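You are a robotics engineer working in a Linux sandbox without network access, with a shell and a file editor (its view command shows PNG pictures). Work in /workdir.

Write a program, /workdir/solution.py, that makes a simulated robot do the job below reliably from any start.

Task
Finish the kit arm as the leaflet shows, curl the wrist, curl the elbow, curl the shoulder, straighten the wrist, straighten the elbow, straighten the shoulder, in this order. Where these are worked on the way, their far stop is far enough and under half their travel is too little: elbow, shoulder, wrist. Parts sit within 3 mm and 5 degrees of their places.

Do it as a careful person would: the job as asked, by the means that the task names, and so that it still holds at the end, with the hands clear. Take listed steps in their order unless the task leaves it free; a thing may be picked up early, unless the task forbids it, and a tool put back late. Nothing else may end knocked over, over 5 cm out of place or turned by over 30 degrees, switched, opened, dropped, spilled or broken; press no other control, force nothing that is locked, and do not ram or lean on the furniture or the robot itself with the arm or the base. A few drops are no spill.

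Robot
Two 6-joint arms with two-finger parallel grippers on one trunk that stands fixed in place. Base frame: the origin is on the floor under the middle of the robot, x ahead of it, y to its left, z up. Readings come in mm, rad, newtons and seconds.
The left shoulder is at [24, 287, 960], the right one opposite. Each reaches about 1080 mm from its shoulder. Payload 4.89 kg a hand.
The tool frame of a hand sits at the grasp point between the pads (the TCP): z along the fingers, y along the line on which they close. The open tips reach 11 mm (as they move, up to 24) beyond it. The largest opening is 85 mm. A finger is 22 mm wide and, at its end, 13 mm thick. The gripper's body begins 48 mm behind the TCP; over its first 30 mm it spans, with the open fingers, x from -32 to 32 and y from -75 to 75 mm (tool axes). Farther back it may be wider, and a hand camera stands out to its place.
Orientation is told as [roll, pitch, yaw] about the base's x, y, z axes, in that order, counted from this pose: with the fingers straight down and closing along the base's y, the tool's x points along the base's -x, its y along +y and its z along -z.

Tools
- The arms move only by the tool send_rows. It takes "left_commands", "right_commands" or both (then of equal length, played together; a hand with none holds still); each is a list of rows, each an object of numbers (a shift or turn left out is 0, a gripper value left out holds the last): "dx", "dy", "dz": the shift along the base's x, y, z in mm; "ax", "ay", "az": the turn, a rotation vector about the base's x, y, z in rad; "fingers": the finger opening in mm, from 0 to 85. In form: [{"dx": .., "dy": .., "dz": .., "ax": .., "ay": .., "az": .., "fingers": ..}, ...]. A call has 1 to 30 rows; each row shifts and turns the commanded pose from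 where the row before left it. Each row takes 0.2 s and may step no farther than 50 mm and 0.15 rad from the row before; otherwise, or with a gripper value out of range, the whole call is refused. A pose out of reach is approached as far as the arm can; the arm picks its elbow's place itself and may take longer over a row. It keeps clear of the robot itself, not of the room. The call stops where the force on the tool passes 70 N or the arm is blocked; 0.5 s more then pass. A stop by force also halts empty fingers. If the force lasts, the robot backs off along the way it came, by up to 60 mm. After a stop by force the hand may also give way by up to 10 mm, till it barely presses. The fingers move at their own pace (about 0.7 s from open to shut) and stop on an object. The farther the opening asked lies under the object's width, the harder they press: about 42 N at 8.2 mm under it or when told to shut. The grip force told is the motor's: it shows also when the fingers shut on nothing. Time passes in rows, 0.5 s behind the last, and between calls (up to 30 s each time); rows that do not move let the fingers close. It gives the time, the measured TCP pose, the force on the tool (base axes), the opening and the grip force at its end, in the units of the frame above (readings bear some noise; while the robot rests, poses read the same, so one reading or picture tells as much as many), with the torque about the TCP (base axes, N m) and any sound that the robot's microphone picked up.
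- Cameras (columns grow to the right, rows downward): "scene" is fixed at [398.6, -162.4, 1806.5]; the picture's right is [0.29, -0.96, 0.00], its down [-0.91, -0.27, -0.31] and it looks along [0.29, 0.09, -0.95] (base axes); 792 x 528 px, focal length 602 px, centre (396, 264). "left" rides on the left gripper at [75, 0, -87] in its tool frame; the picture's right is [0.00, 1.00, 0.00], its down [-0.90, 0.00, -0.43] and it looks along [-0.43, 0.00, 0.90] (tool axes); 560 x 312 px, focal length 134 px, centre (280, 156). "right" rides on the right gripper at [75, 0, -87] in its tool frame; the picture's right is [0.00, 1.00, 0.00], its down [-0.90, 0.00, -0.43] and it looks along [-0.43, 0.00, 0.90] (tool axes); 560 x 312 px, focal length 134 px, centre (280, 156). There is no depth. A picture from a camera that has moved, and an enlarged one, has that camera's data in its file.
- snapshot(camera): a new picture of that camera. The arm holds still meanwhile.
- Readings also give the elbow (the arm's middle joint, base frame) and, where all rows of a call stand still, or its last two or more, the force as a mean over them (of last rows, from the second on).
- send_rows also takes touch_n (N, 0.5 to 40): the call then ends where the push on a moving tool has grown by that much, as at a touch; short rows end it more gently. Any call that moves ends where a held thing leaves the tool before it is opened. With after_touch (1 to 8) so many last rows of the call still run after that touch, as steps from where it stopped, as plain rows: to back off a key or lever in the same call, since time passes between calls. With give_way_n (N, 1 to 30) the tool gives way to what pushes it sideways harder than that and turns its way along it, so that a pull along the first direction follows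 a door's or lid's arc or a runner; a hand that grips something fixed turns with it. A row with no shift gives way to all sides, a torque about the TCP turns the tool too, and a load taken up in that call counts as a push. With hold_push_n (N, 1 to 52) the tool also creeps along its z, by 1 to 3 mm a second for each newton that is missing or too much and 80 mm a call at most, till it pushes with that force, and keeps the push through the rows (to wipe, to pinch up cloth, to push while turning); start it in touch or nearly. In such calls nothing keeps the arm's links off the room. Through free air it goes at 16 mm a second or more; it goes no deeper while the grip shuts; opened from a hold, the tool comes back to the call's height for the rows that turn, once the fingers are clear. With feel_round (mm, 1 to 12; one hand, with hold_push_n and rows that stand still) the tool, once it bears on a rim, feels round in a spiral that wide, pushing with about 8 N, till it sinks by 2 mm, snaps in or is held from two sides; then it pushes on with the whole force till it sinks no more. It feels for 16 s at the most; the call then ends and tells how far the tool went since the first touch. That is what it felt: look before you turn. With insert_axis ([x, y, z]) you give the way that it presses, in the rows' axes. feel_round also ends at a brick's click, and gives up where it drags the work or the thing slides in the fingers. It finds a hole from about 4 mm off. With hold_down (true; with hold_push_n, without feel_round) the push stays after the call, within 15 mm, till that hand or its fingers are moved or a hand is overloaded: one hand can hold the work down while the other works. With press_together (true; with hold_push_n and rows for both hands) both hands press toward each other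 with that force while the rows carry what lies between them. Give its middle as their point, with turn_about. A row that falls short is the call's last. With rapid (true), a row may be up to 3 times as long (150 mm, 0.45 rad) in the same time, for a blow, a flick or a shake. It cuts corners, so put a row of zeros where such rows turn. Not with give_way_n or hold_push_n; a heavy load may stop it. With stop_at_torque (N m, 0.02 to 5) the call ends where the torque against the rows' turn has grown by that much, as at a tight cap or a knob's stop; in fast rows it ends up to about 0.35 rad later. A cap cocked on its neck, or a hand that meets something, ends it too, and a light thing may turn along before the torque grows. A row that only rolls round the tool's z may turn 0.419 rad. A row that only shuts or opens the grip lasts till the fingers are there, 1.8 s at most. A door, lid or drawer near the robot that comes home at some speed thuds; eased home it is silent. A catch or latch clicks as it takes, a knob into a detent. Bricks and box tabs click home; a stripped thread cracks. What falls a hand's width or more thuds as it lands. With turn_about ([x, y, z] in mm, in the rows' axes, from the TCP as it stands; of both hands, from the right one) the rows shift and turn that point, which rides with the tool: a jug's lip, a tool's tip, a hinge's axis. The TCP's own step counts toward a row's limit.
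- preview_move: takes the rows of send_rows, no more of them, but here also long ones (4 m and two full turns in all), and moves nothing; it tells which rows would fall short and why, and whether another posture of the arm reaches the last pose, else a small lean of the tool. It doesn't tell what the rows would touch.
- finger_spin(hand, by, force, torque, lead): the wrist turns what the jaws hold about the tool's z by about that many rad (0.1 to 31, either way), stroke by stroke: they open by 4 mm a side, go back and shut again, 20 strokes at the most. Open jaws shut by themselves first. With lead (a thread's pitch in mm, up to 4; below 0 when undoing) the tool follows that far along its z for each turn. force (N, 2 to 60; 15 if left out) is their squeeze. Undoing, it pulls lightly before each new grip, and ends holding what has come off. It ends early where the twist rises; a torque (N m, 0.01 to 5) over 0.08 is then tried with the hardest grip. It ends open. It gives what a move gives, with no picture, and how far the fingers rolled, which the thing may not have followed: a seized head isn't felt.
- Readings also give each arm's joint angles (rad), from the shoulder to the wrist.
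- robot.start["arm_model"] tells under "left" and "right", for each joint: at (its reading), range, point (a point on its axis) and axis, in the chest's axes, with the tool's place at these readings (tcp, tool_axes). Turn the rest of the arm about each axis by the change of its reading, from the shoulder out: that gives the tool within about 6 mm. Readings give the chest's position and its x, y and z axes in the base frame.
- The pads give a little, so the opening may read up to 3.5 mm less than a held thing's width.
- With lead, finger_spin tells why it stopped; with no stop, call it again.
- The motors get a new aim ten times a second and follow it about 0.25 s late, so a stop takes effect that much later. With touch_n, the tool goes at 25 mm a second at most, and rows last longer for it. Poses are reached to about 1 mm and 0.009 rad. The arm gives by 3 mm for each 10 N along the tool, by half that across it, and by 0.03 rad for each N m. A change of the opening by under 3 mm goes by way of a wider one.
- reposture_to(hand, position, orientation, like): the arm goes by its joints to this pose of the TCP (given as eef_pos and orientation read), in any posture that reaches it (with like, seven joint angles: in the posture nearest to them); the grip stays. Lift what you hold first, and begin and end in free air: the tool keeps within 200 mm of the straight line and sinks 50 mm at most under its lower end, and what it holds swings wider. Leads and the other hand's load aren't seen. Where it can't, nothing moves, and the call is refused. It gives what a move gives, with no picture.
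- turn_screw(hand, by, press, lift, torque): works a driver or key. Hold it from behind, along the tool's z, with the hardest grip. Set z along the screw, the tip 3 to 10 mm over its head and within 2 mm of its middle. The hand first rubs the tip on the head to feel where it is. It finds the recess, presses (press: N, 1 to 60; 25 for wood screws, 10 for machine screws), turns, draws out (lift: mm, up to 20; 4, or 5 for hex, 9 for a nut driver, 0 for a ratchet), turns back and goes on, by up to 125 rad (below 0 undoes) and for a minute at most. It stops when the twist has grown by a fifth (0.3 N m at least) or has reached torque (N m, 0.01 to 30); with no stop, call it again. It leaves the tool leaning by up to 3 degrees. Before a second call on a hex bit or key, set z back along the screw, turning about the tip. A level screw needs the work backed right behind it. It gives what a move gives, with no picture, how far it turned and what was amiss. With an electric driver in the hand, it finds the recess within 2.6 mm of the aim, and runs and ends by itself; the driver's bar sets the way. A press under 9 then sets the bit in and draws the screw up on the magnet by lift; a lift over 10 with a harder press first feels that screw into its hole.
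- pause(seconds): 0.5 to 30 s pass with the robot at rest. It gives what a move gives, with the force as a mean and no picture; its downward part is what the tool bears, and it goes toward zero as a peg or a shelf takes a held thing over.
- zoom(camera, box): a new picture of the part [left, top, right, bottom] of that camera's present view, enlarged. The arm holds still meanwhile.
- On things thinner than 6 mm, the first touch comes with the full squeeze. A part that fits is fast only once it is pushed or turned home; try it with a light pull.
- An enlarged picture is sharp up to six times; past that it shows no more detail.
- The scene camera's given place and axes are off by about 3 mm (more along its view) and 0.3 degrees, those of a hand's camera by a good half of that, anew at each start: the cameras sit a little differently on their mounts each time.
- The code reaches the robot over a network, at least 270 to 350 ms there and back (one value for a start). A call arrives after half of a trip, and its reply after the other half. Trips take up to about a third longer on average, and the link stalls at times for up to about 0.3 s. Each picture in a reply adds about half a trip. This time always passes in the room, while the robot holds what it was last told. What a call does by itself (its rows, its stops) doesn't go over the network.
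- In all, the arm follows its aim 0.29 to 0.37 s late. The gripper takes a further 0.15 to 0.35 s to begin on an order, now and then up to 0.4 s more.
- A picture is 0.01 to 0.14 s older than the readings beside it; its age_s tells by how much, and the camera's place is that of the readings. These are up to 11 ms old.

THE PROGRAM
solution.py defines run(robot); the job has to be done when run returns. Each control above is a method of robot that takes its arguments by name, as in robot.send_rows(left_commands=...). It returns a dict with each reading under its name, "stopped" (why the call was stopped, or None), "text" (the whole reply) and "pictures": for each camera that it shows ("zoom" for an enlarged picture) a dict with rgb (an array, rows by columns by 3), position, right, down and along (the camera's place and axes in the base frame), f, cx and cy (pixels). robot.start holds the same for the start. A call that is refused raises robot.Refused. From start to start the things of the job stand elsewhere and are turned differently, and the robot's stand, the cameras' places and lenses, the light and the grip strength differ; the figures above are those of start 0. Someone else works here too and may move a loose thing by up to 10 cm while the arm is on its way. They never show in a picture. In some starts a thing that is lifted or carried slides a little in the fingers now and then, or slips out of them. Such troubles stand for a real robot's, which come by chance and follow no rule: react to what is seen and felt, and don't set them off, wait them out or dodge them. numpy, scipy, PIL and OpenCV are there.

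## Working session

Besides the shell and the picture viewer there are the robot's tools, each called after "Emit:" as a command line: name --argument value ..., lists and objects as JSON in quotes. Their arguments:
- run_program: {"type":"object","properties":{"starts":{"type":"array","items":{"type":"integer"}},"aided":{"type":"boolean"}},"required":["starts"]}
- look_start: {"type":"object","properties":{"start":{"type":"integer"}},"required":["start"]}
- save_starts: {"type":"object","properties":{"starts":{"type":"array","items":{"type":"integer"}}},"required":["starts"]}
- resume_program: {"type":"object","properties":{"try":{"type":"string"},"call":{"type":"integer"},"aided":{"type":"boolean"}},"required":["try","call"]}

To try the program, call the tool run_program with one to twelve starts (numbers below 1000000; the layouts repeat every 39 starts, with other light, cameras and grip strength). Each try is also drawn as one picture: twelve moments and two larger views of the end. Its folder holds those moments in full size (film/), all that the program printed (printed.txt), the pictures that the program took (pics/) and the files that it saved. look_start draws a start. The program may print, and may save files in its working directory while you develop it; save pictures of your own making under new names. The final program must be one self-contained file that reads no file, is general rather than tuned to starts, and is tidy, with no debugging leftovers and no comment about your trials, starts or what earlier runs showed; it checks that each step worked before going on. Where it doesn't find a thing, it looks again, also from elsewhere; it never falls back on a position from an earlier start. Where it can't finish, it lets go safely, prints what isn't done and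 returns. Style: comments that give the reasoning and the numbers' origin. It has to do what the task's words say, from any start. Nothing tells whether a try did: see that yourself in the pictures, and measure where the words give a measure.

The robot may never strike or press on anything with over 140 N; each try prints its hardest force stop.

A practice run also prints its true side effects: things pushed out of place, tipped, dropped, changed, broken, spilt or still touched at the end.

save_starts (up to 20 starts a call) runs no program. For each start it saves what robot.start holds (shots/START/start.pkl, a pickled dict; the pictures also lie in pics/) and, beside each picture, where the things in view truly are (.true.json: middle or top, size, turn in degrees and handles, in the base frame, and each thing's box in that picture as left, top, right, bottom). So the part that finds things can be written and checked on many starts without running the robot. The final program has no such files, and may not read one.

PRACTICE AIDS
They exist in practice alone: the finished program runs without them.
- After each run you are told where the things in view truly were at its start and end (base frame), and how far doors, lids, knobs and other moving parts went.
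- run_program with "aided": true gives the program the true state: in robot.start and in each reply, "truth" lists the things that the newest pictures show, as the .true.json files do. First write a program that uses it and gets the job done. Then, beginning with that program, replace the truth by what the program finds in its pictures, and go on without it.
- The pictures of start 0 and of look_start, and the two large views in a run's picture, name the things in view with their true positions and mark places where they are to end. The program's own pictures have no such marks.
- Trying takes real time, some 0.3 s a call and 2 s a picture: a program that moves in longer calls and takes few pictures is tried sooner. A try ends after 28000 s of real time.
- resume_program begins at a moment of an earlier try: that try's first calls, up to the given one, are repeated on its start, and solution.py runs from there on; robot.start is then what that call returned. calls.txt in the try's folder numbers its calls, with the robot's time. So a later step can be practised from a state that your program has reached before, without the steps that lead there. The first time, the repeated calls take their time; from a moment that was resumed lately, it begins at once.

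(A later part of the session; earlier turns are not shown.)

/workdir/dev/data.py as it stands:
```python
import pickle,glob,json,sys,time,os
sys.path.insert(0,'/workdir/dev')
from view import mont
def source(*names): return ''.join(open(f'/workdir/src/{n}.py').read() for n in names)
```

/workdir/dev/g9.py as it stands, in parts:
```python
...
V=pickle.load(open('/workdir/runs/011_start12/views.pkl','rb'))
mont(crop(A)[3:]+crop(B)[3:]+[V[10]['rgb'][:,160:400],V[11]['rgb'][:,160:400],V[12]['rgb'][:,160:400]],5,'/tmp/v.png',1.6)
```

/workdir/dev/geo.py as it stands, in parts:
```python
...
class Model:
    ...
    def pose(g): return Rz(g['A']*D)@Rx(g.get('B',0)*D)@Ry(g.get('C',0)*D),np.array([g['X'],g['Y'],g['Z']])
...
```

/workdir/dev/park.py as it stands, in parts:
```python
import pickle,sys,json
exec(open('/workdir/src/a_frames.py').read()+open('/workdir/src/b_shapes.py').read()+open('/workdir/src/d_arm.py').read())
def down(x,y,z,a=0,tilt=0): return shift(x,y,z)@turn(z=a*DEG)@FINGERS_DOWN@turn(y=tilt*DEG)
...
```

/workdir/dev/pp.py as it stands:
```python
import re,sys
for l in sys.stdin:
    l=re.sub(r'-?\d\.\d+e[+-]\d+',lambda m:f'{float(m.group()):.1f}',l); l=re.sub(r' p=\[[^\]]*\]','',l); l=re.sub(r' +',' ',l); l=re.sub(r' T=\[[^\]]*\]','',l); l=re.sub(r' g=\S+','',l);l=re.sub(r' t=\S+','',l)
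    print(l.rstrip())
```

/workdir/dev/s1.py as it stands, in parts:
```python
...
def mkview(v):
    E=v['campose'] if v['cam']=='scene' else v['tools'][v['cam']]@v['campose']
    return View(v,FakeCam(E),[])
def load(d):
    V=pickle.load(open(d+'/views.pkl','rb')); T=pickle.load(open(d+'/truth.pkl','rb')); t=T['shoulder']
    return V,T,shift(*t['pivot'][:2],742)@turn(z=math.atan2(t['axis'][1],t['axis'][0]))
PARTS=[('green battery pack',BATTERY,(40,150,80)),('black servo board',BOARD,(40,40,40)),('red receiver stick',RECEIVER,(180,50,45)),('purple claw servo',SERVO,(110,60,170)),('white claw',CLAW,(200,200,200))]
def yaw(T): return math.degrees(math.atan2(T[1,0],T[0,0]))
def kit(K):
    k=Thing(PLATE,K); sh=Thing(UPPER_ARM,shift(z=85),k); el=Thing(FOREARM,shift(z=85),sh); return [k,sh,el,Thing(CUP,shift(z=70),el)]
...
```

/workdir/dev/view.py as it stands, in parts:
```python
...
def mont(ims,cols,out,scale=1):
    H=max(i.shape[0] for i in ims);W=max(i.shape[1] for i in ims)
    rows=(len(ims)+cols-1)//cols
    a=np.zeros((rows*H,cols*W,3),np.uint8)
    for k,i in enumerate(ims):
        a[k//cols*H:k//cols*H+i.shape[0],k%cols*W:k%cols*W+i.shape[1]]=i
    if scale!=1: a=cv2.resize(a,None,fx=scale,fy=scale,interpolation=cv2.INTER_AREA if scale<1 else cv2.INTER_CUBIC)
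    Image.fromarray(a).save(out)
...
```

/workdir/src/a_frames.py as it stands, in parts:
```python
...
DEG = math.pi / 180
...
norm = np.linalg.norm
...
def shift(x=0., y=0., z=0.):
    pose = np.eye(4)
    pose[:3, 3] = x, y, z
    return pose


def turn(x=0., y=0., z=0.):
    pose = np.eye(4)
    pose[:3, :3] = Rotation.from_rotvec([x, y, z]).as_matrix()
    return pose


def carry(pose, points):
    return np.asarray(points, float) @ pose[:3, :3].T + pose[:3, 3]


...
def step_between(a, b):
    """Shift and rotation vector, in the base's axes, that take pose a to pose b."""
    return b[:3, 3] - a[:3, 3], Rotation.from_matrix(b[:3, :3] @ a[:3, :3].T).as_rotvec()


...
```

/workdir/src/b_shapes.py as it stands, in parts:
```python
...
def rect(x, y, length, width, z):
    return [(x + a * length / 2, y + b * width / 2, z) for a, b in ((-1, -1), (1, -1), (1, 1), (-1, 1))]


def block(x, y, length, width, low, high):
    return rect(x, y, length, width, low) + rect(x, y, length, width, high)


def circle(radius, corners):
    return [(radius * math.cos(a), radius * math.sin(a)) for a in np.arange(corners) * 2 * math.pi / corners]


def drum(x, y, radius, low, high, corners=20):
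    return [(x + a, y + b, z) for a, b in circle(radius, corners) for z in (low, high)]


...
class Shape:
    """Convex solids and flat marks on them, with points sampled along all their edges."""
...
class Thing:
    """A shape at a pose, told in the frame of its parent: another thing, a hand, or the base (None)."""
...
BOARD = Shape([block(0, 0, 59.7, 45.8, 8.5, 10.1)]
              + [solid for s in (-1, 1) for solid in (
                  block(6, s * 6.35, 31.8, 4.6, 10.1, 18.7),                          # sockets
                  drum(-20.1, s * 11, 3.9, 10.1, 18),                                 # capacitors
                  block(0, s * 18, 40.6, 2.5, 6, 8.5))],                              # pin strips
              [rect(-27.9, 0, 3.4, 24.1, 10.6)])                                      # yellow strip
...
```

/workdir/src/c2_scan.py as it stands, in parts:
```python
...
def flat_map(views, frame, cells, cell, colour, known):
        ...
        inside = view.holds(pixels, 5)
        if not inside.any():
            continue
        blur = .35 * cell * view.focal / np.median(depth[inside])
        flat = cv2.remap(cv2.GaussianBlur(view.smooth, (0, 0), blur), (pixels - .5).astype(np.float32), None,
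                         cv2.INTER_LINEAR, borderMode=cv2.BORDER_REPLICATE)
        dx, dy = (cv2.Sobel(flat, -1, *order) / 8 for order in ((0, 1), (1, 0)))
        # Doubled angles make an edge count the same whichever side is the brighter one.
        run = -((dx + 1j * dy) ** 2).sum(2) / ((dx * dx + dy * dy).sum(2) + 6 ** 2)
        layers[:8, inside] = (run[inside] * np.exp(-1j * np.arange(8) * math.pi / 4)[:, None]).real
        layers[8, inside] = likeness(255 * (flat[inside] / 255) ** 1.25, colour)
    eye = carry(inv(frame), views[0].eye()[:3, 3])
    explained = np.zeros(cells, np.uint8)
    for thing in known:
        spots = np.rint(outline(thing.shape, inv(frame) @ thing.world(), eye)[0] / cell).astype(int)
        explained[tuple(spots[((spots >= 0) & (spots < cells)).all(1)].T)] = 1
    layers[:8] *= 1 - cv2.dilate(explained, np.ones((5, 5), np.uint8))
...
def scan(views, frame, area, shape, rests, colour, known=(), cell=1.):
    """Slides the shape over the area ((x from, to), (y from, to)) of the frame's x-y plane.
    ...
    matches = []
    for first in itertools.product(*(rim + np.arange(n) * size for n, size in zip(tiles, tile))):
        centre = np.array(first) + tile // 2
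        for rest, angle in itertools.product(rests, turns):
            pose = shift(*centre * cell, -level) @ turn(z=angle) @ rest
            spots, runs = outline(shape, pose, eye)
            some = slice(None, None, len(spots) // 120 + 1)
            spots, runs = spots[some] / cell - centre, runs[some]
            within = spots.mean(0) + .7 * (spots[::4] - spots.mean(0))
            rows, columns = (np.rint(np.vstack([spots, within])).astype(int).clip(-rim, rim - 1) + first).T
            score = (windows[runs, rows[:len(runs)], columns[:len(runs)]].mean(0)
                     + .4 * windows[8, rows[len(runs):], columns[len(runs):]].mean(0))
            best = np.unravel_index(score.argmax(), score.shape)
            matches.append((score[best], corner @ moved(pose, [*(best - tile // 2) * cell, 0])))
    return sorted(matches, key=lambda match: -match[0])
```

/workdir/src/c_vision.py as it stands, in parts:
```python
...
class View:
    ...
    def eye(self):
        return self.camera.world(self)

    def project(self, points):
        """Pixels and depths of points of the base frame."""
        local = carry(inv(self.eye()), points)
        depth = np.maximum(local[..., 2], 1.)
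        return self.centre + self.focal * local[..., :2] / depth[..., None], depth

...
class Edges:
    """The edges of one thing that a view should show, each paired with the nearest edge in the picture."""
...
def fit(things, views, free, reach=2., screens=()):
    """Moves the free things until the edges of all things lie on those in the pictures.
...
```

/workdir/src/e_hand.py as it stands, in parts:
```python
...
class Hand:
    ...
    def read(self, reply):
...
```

```bash
cd /workdir/src; python3 - <<'E'
s=open('c2_scan.py').read()
old=s[s.index("            within = spots.mean(0)"):s.index("            best = np.unravel")]
new='''            middle, count = spots.mean(0), len(spots)
            rings = [middle + scale * (spots[::4] - middle) for scale in (.7, 1.6)]
            rows, columns = (np.rint(np.vstack([spots, *rings])).astype(int).clip(-rim, rim - 1) + first).T
            inside, outside = np.split(windows[8, rows[count:], columns[count:]], 2)
            score = windows[runs, rows[:count], columns[:count]].mean(0) + .4 * (inside - outside).mean(0)
'''
s=s.replace(old,new)
open('c2_scan.py','w').write(s)
s=open('b_shapes.py').read()
a=s.index('SERVO = ')
s=s[:a]+'''SERVO = Shape([block(0, 0, 23, 12.25, 0, 25.4), drum(0, 0, 2.5, 25.4, 31.3)],
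              [[(s * x, -s * 6.2, z) for x, z, _ in rect(0, 17.6, 16.2, 9.2, 0)] for s in (-1, 1)], spacing=.7)
CLAW = Shape([block(0, 0, 30.2, 19.1, 0, 13.9), block(0, 0, 34.3, 19.2, 13.9, 23)]
             + [solid for s in (-1, 1) for solid in (
                 rect(s * 11.6, 0, 8.9, 11.8, 23) + rect(s * 9.1, 0, 4.2, 8.2, 52),
                 block(s * 6.9, 0, 1, 7, 40.3, 51.6))], spacing=.7)
'''
open('b_shapes.py','w').write(s)
E
cd /workdir; cat > dev/s2.py <<'E'
import sys; sys.path.insert(0,'/workdir/dev')
from s1 import *
def distinct(m,n):
    out=[]
    for s,p in m:
        if all(norm(step_between(p,q)[0])>10 or norm(step_between(p,q)[1])>.5 for _,q in out): out.append((s,p))
        if len(out)==n: break
    return out
for d in sys.argv[1:]:
    V,T,K=load(d)
    for tag in ('scene tile','hand tile'):
        vs=[mkview(v) for v in V if v['tag']==tag]; out=[]; t0=time.time()
        for name,shape,col in (PARTS[1],PARTS[4]):
            if name not in T: continue
            m=distinct(scan(vs,K,((-215,110),(-285,265)),shape,[np.eye(4)],col,kit(K)),8)
            c=np.array(T[name]['centre'][:2]); per=360 if shape is BOARD else 180; G=[];B=[]
            for sc,p in m:
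                t=Thing(shape,p); mine=[max(vs,key=lambda v:-abs((v.project(p[:3,3])[0]/np.array(v.rgb.shape[1::-1])-.5)).max())]
                sh=fit([t],mine,{t:(3,3,1,0,0,6)},3)[t]
                ok=norm(t.pose[:2,3]-c)<12 and abs((yaw(t.pose)-T[name]['yaw']+per/2)%per-per/2)<6
                (G if ok else B).append((sh+sc,sh,sc))
            f=lambda L:'%.2f(%.2f+%.2f)'%max(L) if L else '-'
            out.append(f"{name[:5]} {f(G)} / {f(B)}")
        print(d[-7:],tag[:4],' | '.join(out),f'{time.time()-t0:.0f}s',flush=True)
E
(python3 dev/s2.py runs/013_start{0,1,2,3,4,5} > /tmp/a.txt &  python3 dev/s2.py runs/013_start{6,7,8,9,10,11} > /tmp/b.txt; wait); cat /tmp/a.txt /tmp/b.txt
```

```text
_start0 scen black 1.35(0.68+0.67) / 0.98(0.45+0.53) | white 1.27(0.71+0.57) / 0.93(0.42+0.51) 12s
_start0 hand black 1.30(0.63+0.67) / 0.80(0.36+0.44) | white 1.27(0.61+0.66) / 0.89(0.37+0.52) 16s
_start1 scen black 1.59(0.73+0.86) / 1.07(0.46+0.61) | white 1.39(0.73+0.66) / 0.86(0.43+0.43) 12s
_start1 hand black 1.09(0.60+0.50) / 0.68(0.32+0.36) | white 1.34(0.56+0.78) / 0.79(0.31+0.48) 17s
_start2 scen black 1.46(0.73+0.73) / 0.88(0.36+0.52) | white 1.50(0.71+0.79) / 0.87(0.32+0.54) 14s
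_start2 hand black 1.59(0.75+0.83) / 1.09(0.55+0.54) | white 1.50(0.66+0.84) / 0.82(0.34+0.48) 15s
_start3 scen black 1.42(0.69+0.73) / 1.02(0.44+0.57) | white 1.06(0.60+0.46) / 0.83(0.36+0.47) 11s
_start3 hand black 1.17(0.56+0.61) / 0.74(0.40+0.34) | white - / 0.88(0.38+0.50) 14s
_start4 scen black 1.49(0.71+0.78) / 0.94(0.43+0.51) | white 1.21(0.72+0.48) / 0.95(0.49+0.46) 11s
_start4 hand black 1.02(0.54+0.48) / 0.77(0.40+0.37) | white 1.21(0.69+0.52) / 0.83(0.29+0.55) 14s
_start5 scen black 1.45(0.70+0.75) / 1.12(0.52+0.60) | white 1.51(0.72+0.79) / 0.94(0.41+0.53) 12s
_start5 hand black 1.25(0.60+0.64) / 0.94(0.43+0.51) | white 1.47(0.68+0.79) / 0.81(0.34+0.47) 14s
_start6 scen black 1.28(0.63+0.65) / 0.95(0.44+0.51) | white - / 0.81(0.33+0.48) 11s
_start6 hand black 1.29(0.60+0.68) / 0.91(0.33+0.57) | white - / 0.82(0.37+0.44) 17s
_start7 scen black 1.36(0.70+0.66) / 0.88(0.43+0.46) | white 1.45(0.71+0.74) / 0.81(0.33+0.47) 12s
_start7 hand black 1.27(0.61+0.66) / 0.87(0.39+0.47) | white 1.48(0.69+0.80) / 0.85(0.36+0.48) 18s
_start8 scen black 1.65(0.76+0.89) / 1.12(0.53+0.59) | white 1.64(0.76+0.88) / 0.85(0.40+0.45) 13s
_start8 hand black 1.45(0.61+0.83) / 0.96(0.37+0.59) | white 1.27(0.57+0.69) / 0.84(0.34+0.51) 16s
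_start9 scen black 1.52(0.71+0.81) / 1.17(0.49+0.68) | white 1.20(0.57+0.64) / 0.80(0.34+0.46) 11s
_start9 hand black 1.42(0.61+0.81) / 1.11(0.43+0.68) | white 0.99(0.47+0.51) / 0.79(0.31+0.48) 15s
start10 scen black 1.26(0.64+0.62) / 0.82(0.46+0.36) | white 1.44(0.67+0.76) / 0.86(0.33+0.53) 12s
start10 hand black 1.29(0.59+0.70) / 0.83(0.34+0.49) | white 1.40(0.63+0.77) / 0.82(0.33+0.50) 13s
start11 scen black 1.36(0.64+0.72) / 1.09(0.47+0.62) | white 1.67(0.75+0.93) / 0.81(0.30+0.51) 11s
start11 hand black 1.17(0.54+0.63) / 0.94(0.42+0.52) | white 1.25(0.61+0.65) / 0.86(0.25+0.61) 14s
```

```bash
cd /workdir; cat > dev/s3.py <<'E'
import sys; sys.path.insert(0,'/workdir/dev')
from s1 import *
def distinct(m,n):
    out=[]
    for s,p in m:
        if all(norm(step_between(p,q)[0])>10 or norm(step_between(p,q)[1])>.5 for _,q in out): out.append((s,p))
        if len(out)==n: break
    return out
ims=[]
for k,tag in ((3,'hand tile'),(6,'scene tile'),(6,'hand tile'),(9,'hand tile')):
    V,T,K=load(f'/workdir/runs/013_start{k}'); vs=[mkview(v) for v in V if v['tag']==tag]
    name,shape,col=PARTS[4]
    m=distinct(scan(vs,K,((-215,110),(-285,265)),shape,[np.eye(4)],col,kit(K)),12)
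    tp=shift(*T[name]['centre'][:2],742)@turn(z=T[name]['yaw']*DEG)
    for sc,p in [(0,tp)]+m[::2]:
        v=max(vs,key=lambda v:-abs((v.project(p[:3,3])[0]/np.array(v.rgb.shape[1::-1])-.5)).max())
        t=Thing(shape,p); sh=fit([t],[v],{t:(3,3,1,0,0,6)},3)[t]; e=Edges(t,v,[],.4); c=v.project(carry(t.pose,shape.middle))[0]
        z=3.5/e.scale; M=np.array([[z,0,125-z*c[0]],[0,z,125-z*c[1]]]); im=cv2.warpAffine(v.rgb,M,(250,250),flags=cv2.INTER_CUBIC)
        for q in v.project(e.points)[0][::2]: cv2.circle(im,tuple(int(a) for a in (q-.5)*z+M[:,2]),0,(255,0,0))
        cv2.putText(im,f'{sc:.2f} {sh:.2f}',(3,14),0,.5,(255,255,0)); ims.append(im)
mont(ims,7,'/tmp/v.png')
E
python3 dev/s3.py
```

```text
(no output)
```

View /tmp/v.png

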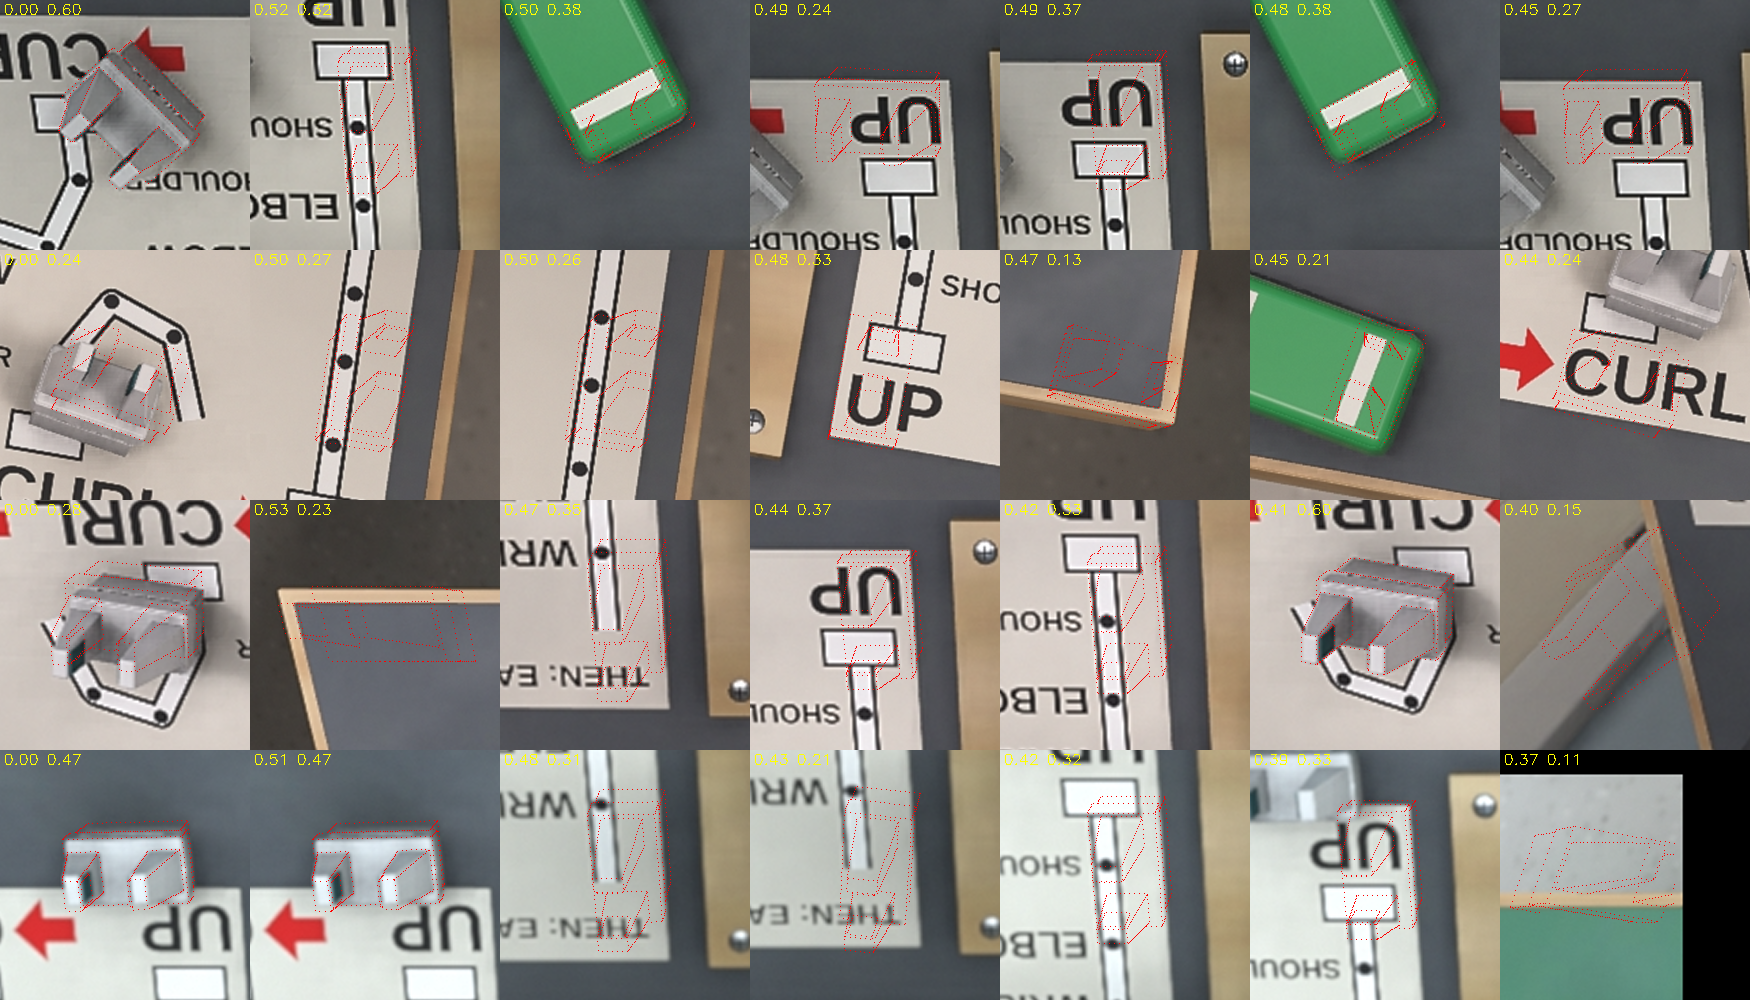

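```bash
cd /workdir; cat > dev/s4.py <<'E'
import sys; sys.path.insert(0,'/workdir/dev')
import s1
from s1 import *
base=source('c2_scan')
def distinct(m,n):
    out=[]
    for s,p in m:
        if all(norm(p[:3,3]-q[:3,3])>10 or (p[:3,:3]*q[:3,:3]).sum()<2.75 for _,q in out): out.append((s,p))
        if len(out)==n: break
    return out
old="            score = windows[runs, rows[:count], columns[:count]].mean(0) + .4 * (inside - outside).mean(0)\n"
def variant(t,bal,ring,wc=.4):
    s=base.replace('+ 6 ** 2)',f'+ {t} ** 2)').replace(old,f'''            found = windows[runs, rows[:count], columns[:count]]
            main = np.bincount(runs).argmax(); par = np.isin((runs-main)%8,(0,1,7))
            e = found.mean(0) if par.all() else (1-{bal})*found.mean(0)+{bal}*np.minimum(found[par].mean(0),found[~par].mean(0))
            score = e + {wc} * (inside - {ring}*outside).mean(0)
''')
    g=dict(vars(s1)); exec(s,g); return g['scan']
D=[]
for k in (0,3,4,6,9,11):
    V,T,K=load(f'/workdir/runs/013_start{k}')
    for tag in ('scene tile','hand tile'): D.append(([mkview(v) for v in V if v['tag']==tag],T,K))
name,shape,col=PARTS[4]
for args in eval(sys.argv[1]):
    sc=variant(*args); out=[]
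    for vs,T,K in D:
        known=kit(K)+[Thing(s,shift(*T[n]['centre'][:2],742)@turn(z=T[n]['yaw']*DEG)) for n,s,_ in PARTS[:4] if n in T]
        m=distinct(sc(vs,K,((-215,110),(-285,265)),shape,[np.eye(4)],col,known),30); c=np.array(T[name]['centre'][:2])
        ok=[norm(p[:2,3]-c)<12 and abs((yaw(p)-T[name]['yaw']+90)%180-90)<15 for _,p in m]; bad=[s for s,p in m if norm(p[:2,3]-c)>25]
        out.append(f"{ok.index(True)}:{m[ok.index(True)][0]-bad[0]:+.2f}" if any(ok) else 'X')
    print(args,' '.join(out),flush=True)
E
(python3 dev/s4.py "[(6,0,0),(3,0,0),(3,1,0),(3,1,.3)]" > /tmp/a.txt &  python3 dev/s4.py "[(2,1,0),(2,1,0,.2),(3,.5,0,.2),(1.3,1,0,.2)]" > /tmp/b.txt; wait); cat /tmp/a.txt /tmp/b.txt
```

```text
(6, 0, 0) 6:-0.05 0:+0.04 0:+0.03 0:+0.01 0:+0.12 0:+0.07 2:-0.04 0:+0.07 0:+0.06 0:+0.06 0:+0.28 6:-0.10
(3, 0, 0) 3:-0.03 0:+0.07 0:+0.06 0:+0.08 0:+0.13 0:+0.11 1:-0.00 0:+0.06 0:+0.07 0:+0.05 0:+0.29 3:-0.08
(3, 1, 0) 0:+0.09 0:+0.08 0:+0.10 0:+0.18 0:+0.19 0:+0.19 0:+0.09 0:+0.16 0:+0.20 0:+0.10 0:+0.33 5:-0.11
(3, 1, 0.3) 0:+0.11 0:+0.11 0:+0.07 0:+0.13 0:+0.17 0:+0.16 0:+0.06 0:+0.15 0:+0.25 0:+0.13 0:+0.36 2:-0.07
(2, 1, 0) 0:+0.08 0:+0.08 0:+0.08 0:+0.18 0:+0.17 0:+0.20 0:+0.09 0:+0.17 0:+0.17 0:+0.10 0:+0.34 4:-0.11
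(2, 1, 0, 0.2) 0:+0.09 0:+0.12 0:+0.10 0:+0.18 0:+0.17 0:+0.21 0:+0.08 0:+0.16 0:+0.17 0:+0.11 0:+0.32 2:-0.07
(3, 0.5, 0, 0.2) 0:+0.08 0:+0.13 0:+0.13 0:+0.16 0:+0.18 0:+0.20 0:+0.07 0:+0.14 0:+0.20 0:+0.09 0:+0.33 2:-0.04
(1.3, 1, 0, 0.2) 0:+0.06 0:+0.12 0:+0.09 0:+0.18 0:+0.16 0:+0.18 0:+0.09 0:+0.15 0:+0.15 0:+0.11 0:+0.33 2:-0.09
```

```bash
cd /workdir; sed 's/hardest press.*/[HP]/' runs/011_start51/printed.txt | python3 dev/pp.py | grep -E "^(rel|pull|over|seen)" | awk '{ if ($1=="rel"||$1=="pull") printf "%s z=%s %s\n",$1,$4,substr($0,index($0,"F=")); else print $0}' | cut -c1-90 | paste - - | head -40
```

```text
seen in hand 0.43 0.83 27.53 | 179.59 0.10 179.95 0.6525853988096246	over lag=[-0.5 -0.8 0.1] [4. 2. 4.] F=[-0.4 0. -0.6] gap=46.0
seen in hand 0.41 0.84 27.59 | 179.48 0.16 -179.92 0.674724265272203 seat 623.66 105.09 75	rel z=7.04 F=[-0.3 0.5 0.6] gap=46.0
rel z=6.34 F=[0.1 0.1 2.2] gap=46.0	rel z=5.14 F=[0.6 0.9 3.7] gap=46.0
rel z=4.94 F=[0.2 0.1 4.6] gap=46.0	rel z=3.74 F=[-1.2 0.6 7.8] gap=46.0
rel z=3.04 F=[-1.9 0.4 9.2] gap=46.0	rel z=0.34 F=[-1. 1.7 10.2] gap=46.0 heard: snap
rel z=0.23 F=[-2.2 1.8 13.6] gap=46.0	rel z=0.23 F=[-5.1 3.6 20.6] gap=46.0
rel z=0.23 F=[-6.8 3.2 27.1] gap=46.0	rel z=-0.07 F=[-8.3 4.5 33.6] gap=46.0
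pull z=-0.20 F=[ 1.7 1.4 -3.8] gap=46.0	pull z=-0.20 F=[ 2.7 2.1 -7.7] gap=46.0
seen in hand -0.92 0.76 32.84 | -179.49 -0.19 -0.20 0.7769983482847918	over lag=[-1.5 0.5 0.1] [-2. -2. -2.] F=[0.1 0.5 0. ] gap=16.0
seen in hand -0.34 0.92 32.05 | -179.55 -0.37 -0.41 0.6225768414194585 seat 622.71 98.43 7	rel z=8.31 F=[1.3 0.7 0.4] gap=16.0
rel z=7.41 F=[-0.5 0.2 0. ] gap=16.0	rel z=6.01 F=[-1.4 1.6 0.2] gap=16.0
rel z=5.11 F=[-1.7 0.2 3.3] gap=16.0	rel z=4.21 F=[-2.1 1.8 5.3] gap=16.0
rel z=3.81 F=[-1.7 1.2 7.5] gap=16.0	rel z=3.11 F=[-2.5 2.5 9.9] gap=16.0
rel z=1.81 F=[-7.9 0.4 13.7] gap=16.0	rel z=-0.49 F=[-4. 3.1 13.5] gap=16.0 heard: snap
rel z=-0.80 F=[-5. 4. 20.7] gap=16.0	rel z=-1.29 F=[-7.6 5.1 26.9] gap=16.0
rel z=-1.49 F=[-9.1 5.9 34.8] gap=16.0	pull z=0.07 F=[-2.5 3.1 -1.3] gap=16.0
pull z=0.27 F=[-2. 2.5 -5.8] gap=16.0	seen in hand 0.16 0.15 38.86 | 179.78 -1.10 179.80 0.46510512692646216
over lag=[ 0.8 -0.8 -0. ] [2. 3. 5.] F=[ 0.8 -0.1 0.1] gap=11.9	seen in hand -1.38 0.22 39.80 | 179.88 1.47 179.69 0.6707962550474321 seat 657.66 -0.39 10
rel z=10.31 F=[-0.2 0.2 0.1] gap=11.9	rel z=9.41 F=[-0.1 0.1 0.2] gap=11.9
rel z=7.31 F=[ 0.3 0.5 -1. ] gap=11.9	rel z=5.01 F=[-0.8 0. -0.2] gap=11.9
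rel z=4.21 F=[-1. -0.1 0. ] gap=11.9	rel z=2.21 F=[-1.4 0.4 0.3] gap=11.9
rel z=0.71 F=[ 1.6 -0.3 -0.4] gap=11.9	rel z=-0.89 F=[-0.3 -0.1 -0.6] gap=11.9
rel z=-1.99 F=[ 0.8 0.1 -0.7] gap=11.9	rel z=-3.29 F=[ 0.7 -0.6 3. ] gap=11.9
rel z=-4.18 F=[-0.3 0.2 3.4] gap=11.9 heard: snap	rel z=-4.18 F=[-0.3 0.4 6.7] gap=11.9
rel z=-4.18 F=[0.6 1.1 8.8] gap=11.9	rel z=-4.18 F=[-0.1 1.8 13.9] gap=12.3
rel z=-4.18 F=[ 2.3 1.1 19.3] gap=12.3	rel z=-4.27 F=[ 1.8 0. 24.6] gap=12.3
rel z=-4.37 F=[ 0.7 -1. 31. ] gap=12.3	pull z=-2.95 F=[2.3 2.2 0.2] gap=12.5
pull z=-2.94 F=[ 2.7 1.7 -4. ] gap=12.5	pull z=-2.84 F=[ 0. 0.7 -8.5] gap=12.5
seen in hand 0.17 0.42 38.57 | -179.61 -0.36 -179.69 0.6894467389871849	over lag=[-2. -0.9 -1.6] [-0. -2. 2.] F=[0. 0.1 0. ] gap=19.3
seen in hand 0.35 0.49 38.75 | -179.48 -0.76 -179.94 0.7119516363256443 seat 658.05 0.37 1	rel z=17.67 F=[-0.6 -0.4 -0.3] gap=19.3
rel z=16.67 F=[-0.9 -0.1 0.3] gap=19.3	rel z=15.37 F=[-0.4 -0.2 0.3] gap=19.3
rel z=14.16 F=[-0.3 -0.2 0.1] gap=19.3	rel z=13.26 F=[-1.2 -0.7 -0.3] gap=19.3
rel z=11.88 F=[-0.4 0.1 1.2] gap=19.3	rel z=10.37 F=[-0.3 -1.1 1.5] gap=19.3
rel z=9.78 F=[ 0. -0.2 4.6] gap=19.3	rel z=6.36 F=[ 1.2 -1.2 -0.2] gap=18.6
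rel z=5.26 F=[ 0.4 -0.1 -0.2] gap=18.6	rel z=4.86 F=[-0.6 -2.3 3.1] gap=18.6
rel z=3.87 F=[-1.8 -2.8 3.2] gap=18.6 heard: snap	rel z=3.87 F=[-2. -3.4 6. ] gap=18.6
rel z=3.87 F=[-2. -3.2 9.3] gap=18.6	rel z=3.77 F=[-2.7 -3.3 16. ] gap=18.6
rel z=3.77 F=[-2.2 -3.6 21.4] gap=18.6	rel z=3.77 F=[-2.9 -4.2 27.3] gap=18.6
pull z=3.89 F=[-0.1 -3.7 2. ] gap=18.6	pull z=3.89 F=[ 2.2 -1.2 -1.9] gap=18.6
pull z=3.89 F=[-0.8 -0.6 -4.7] gap=18.6	
```

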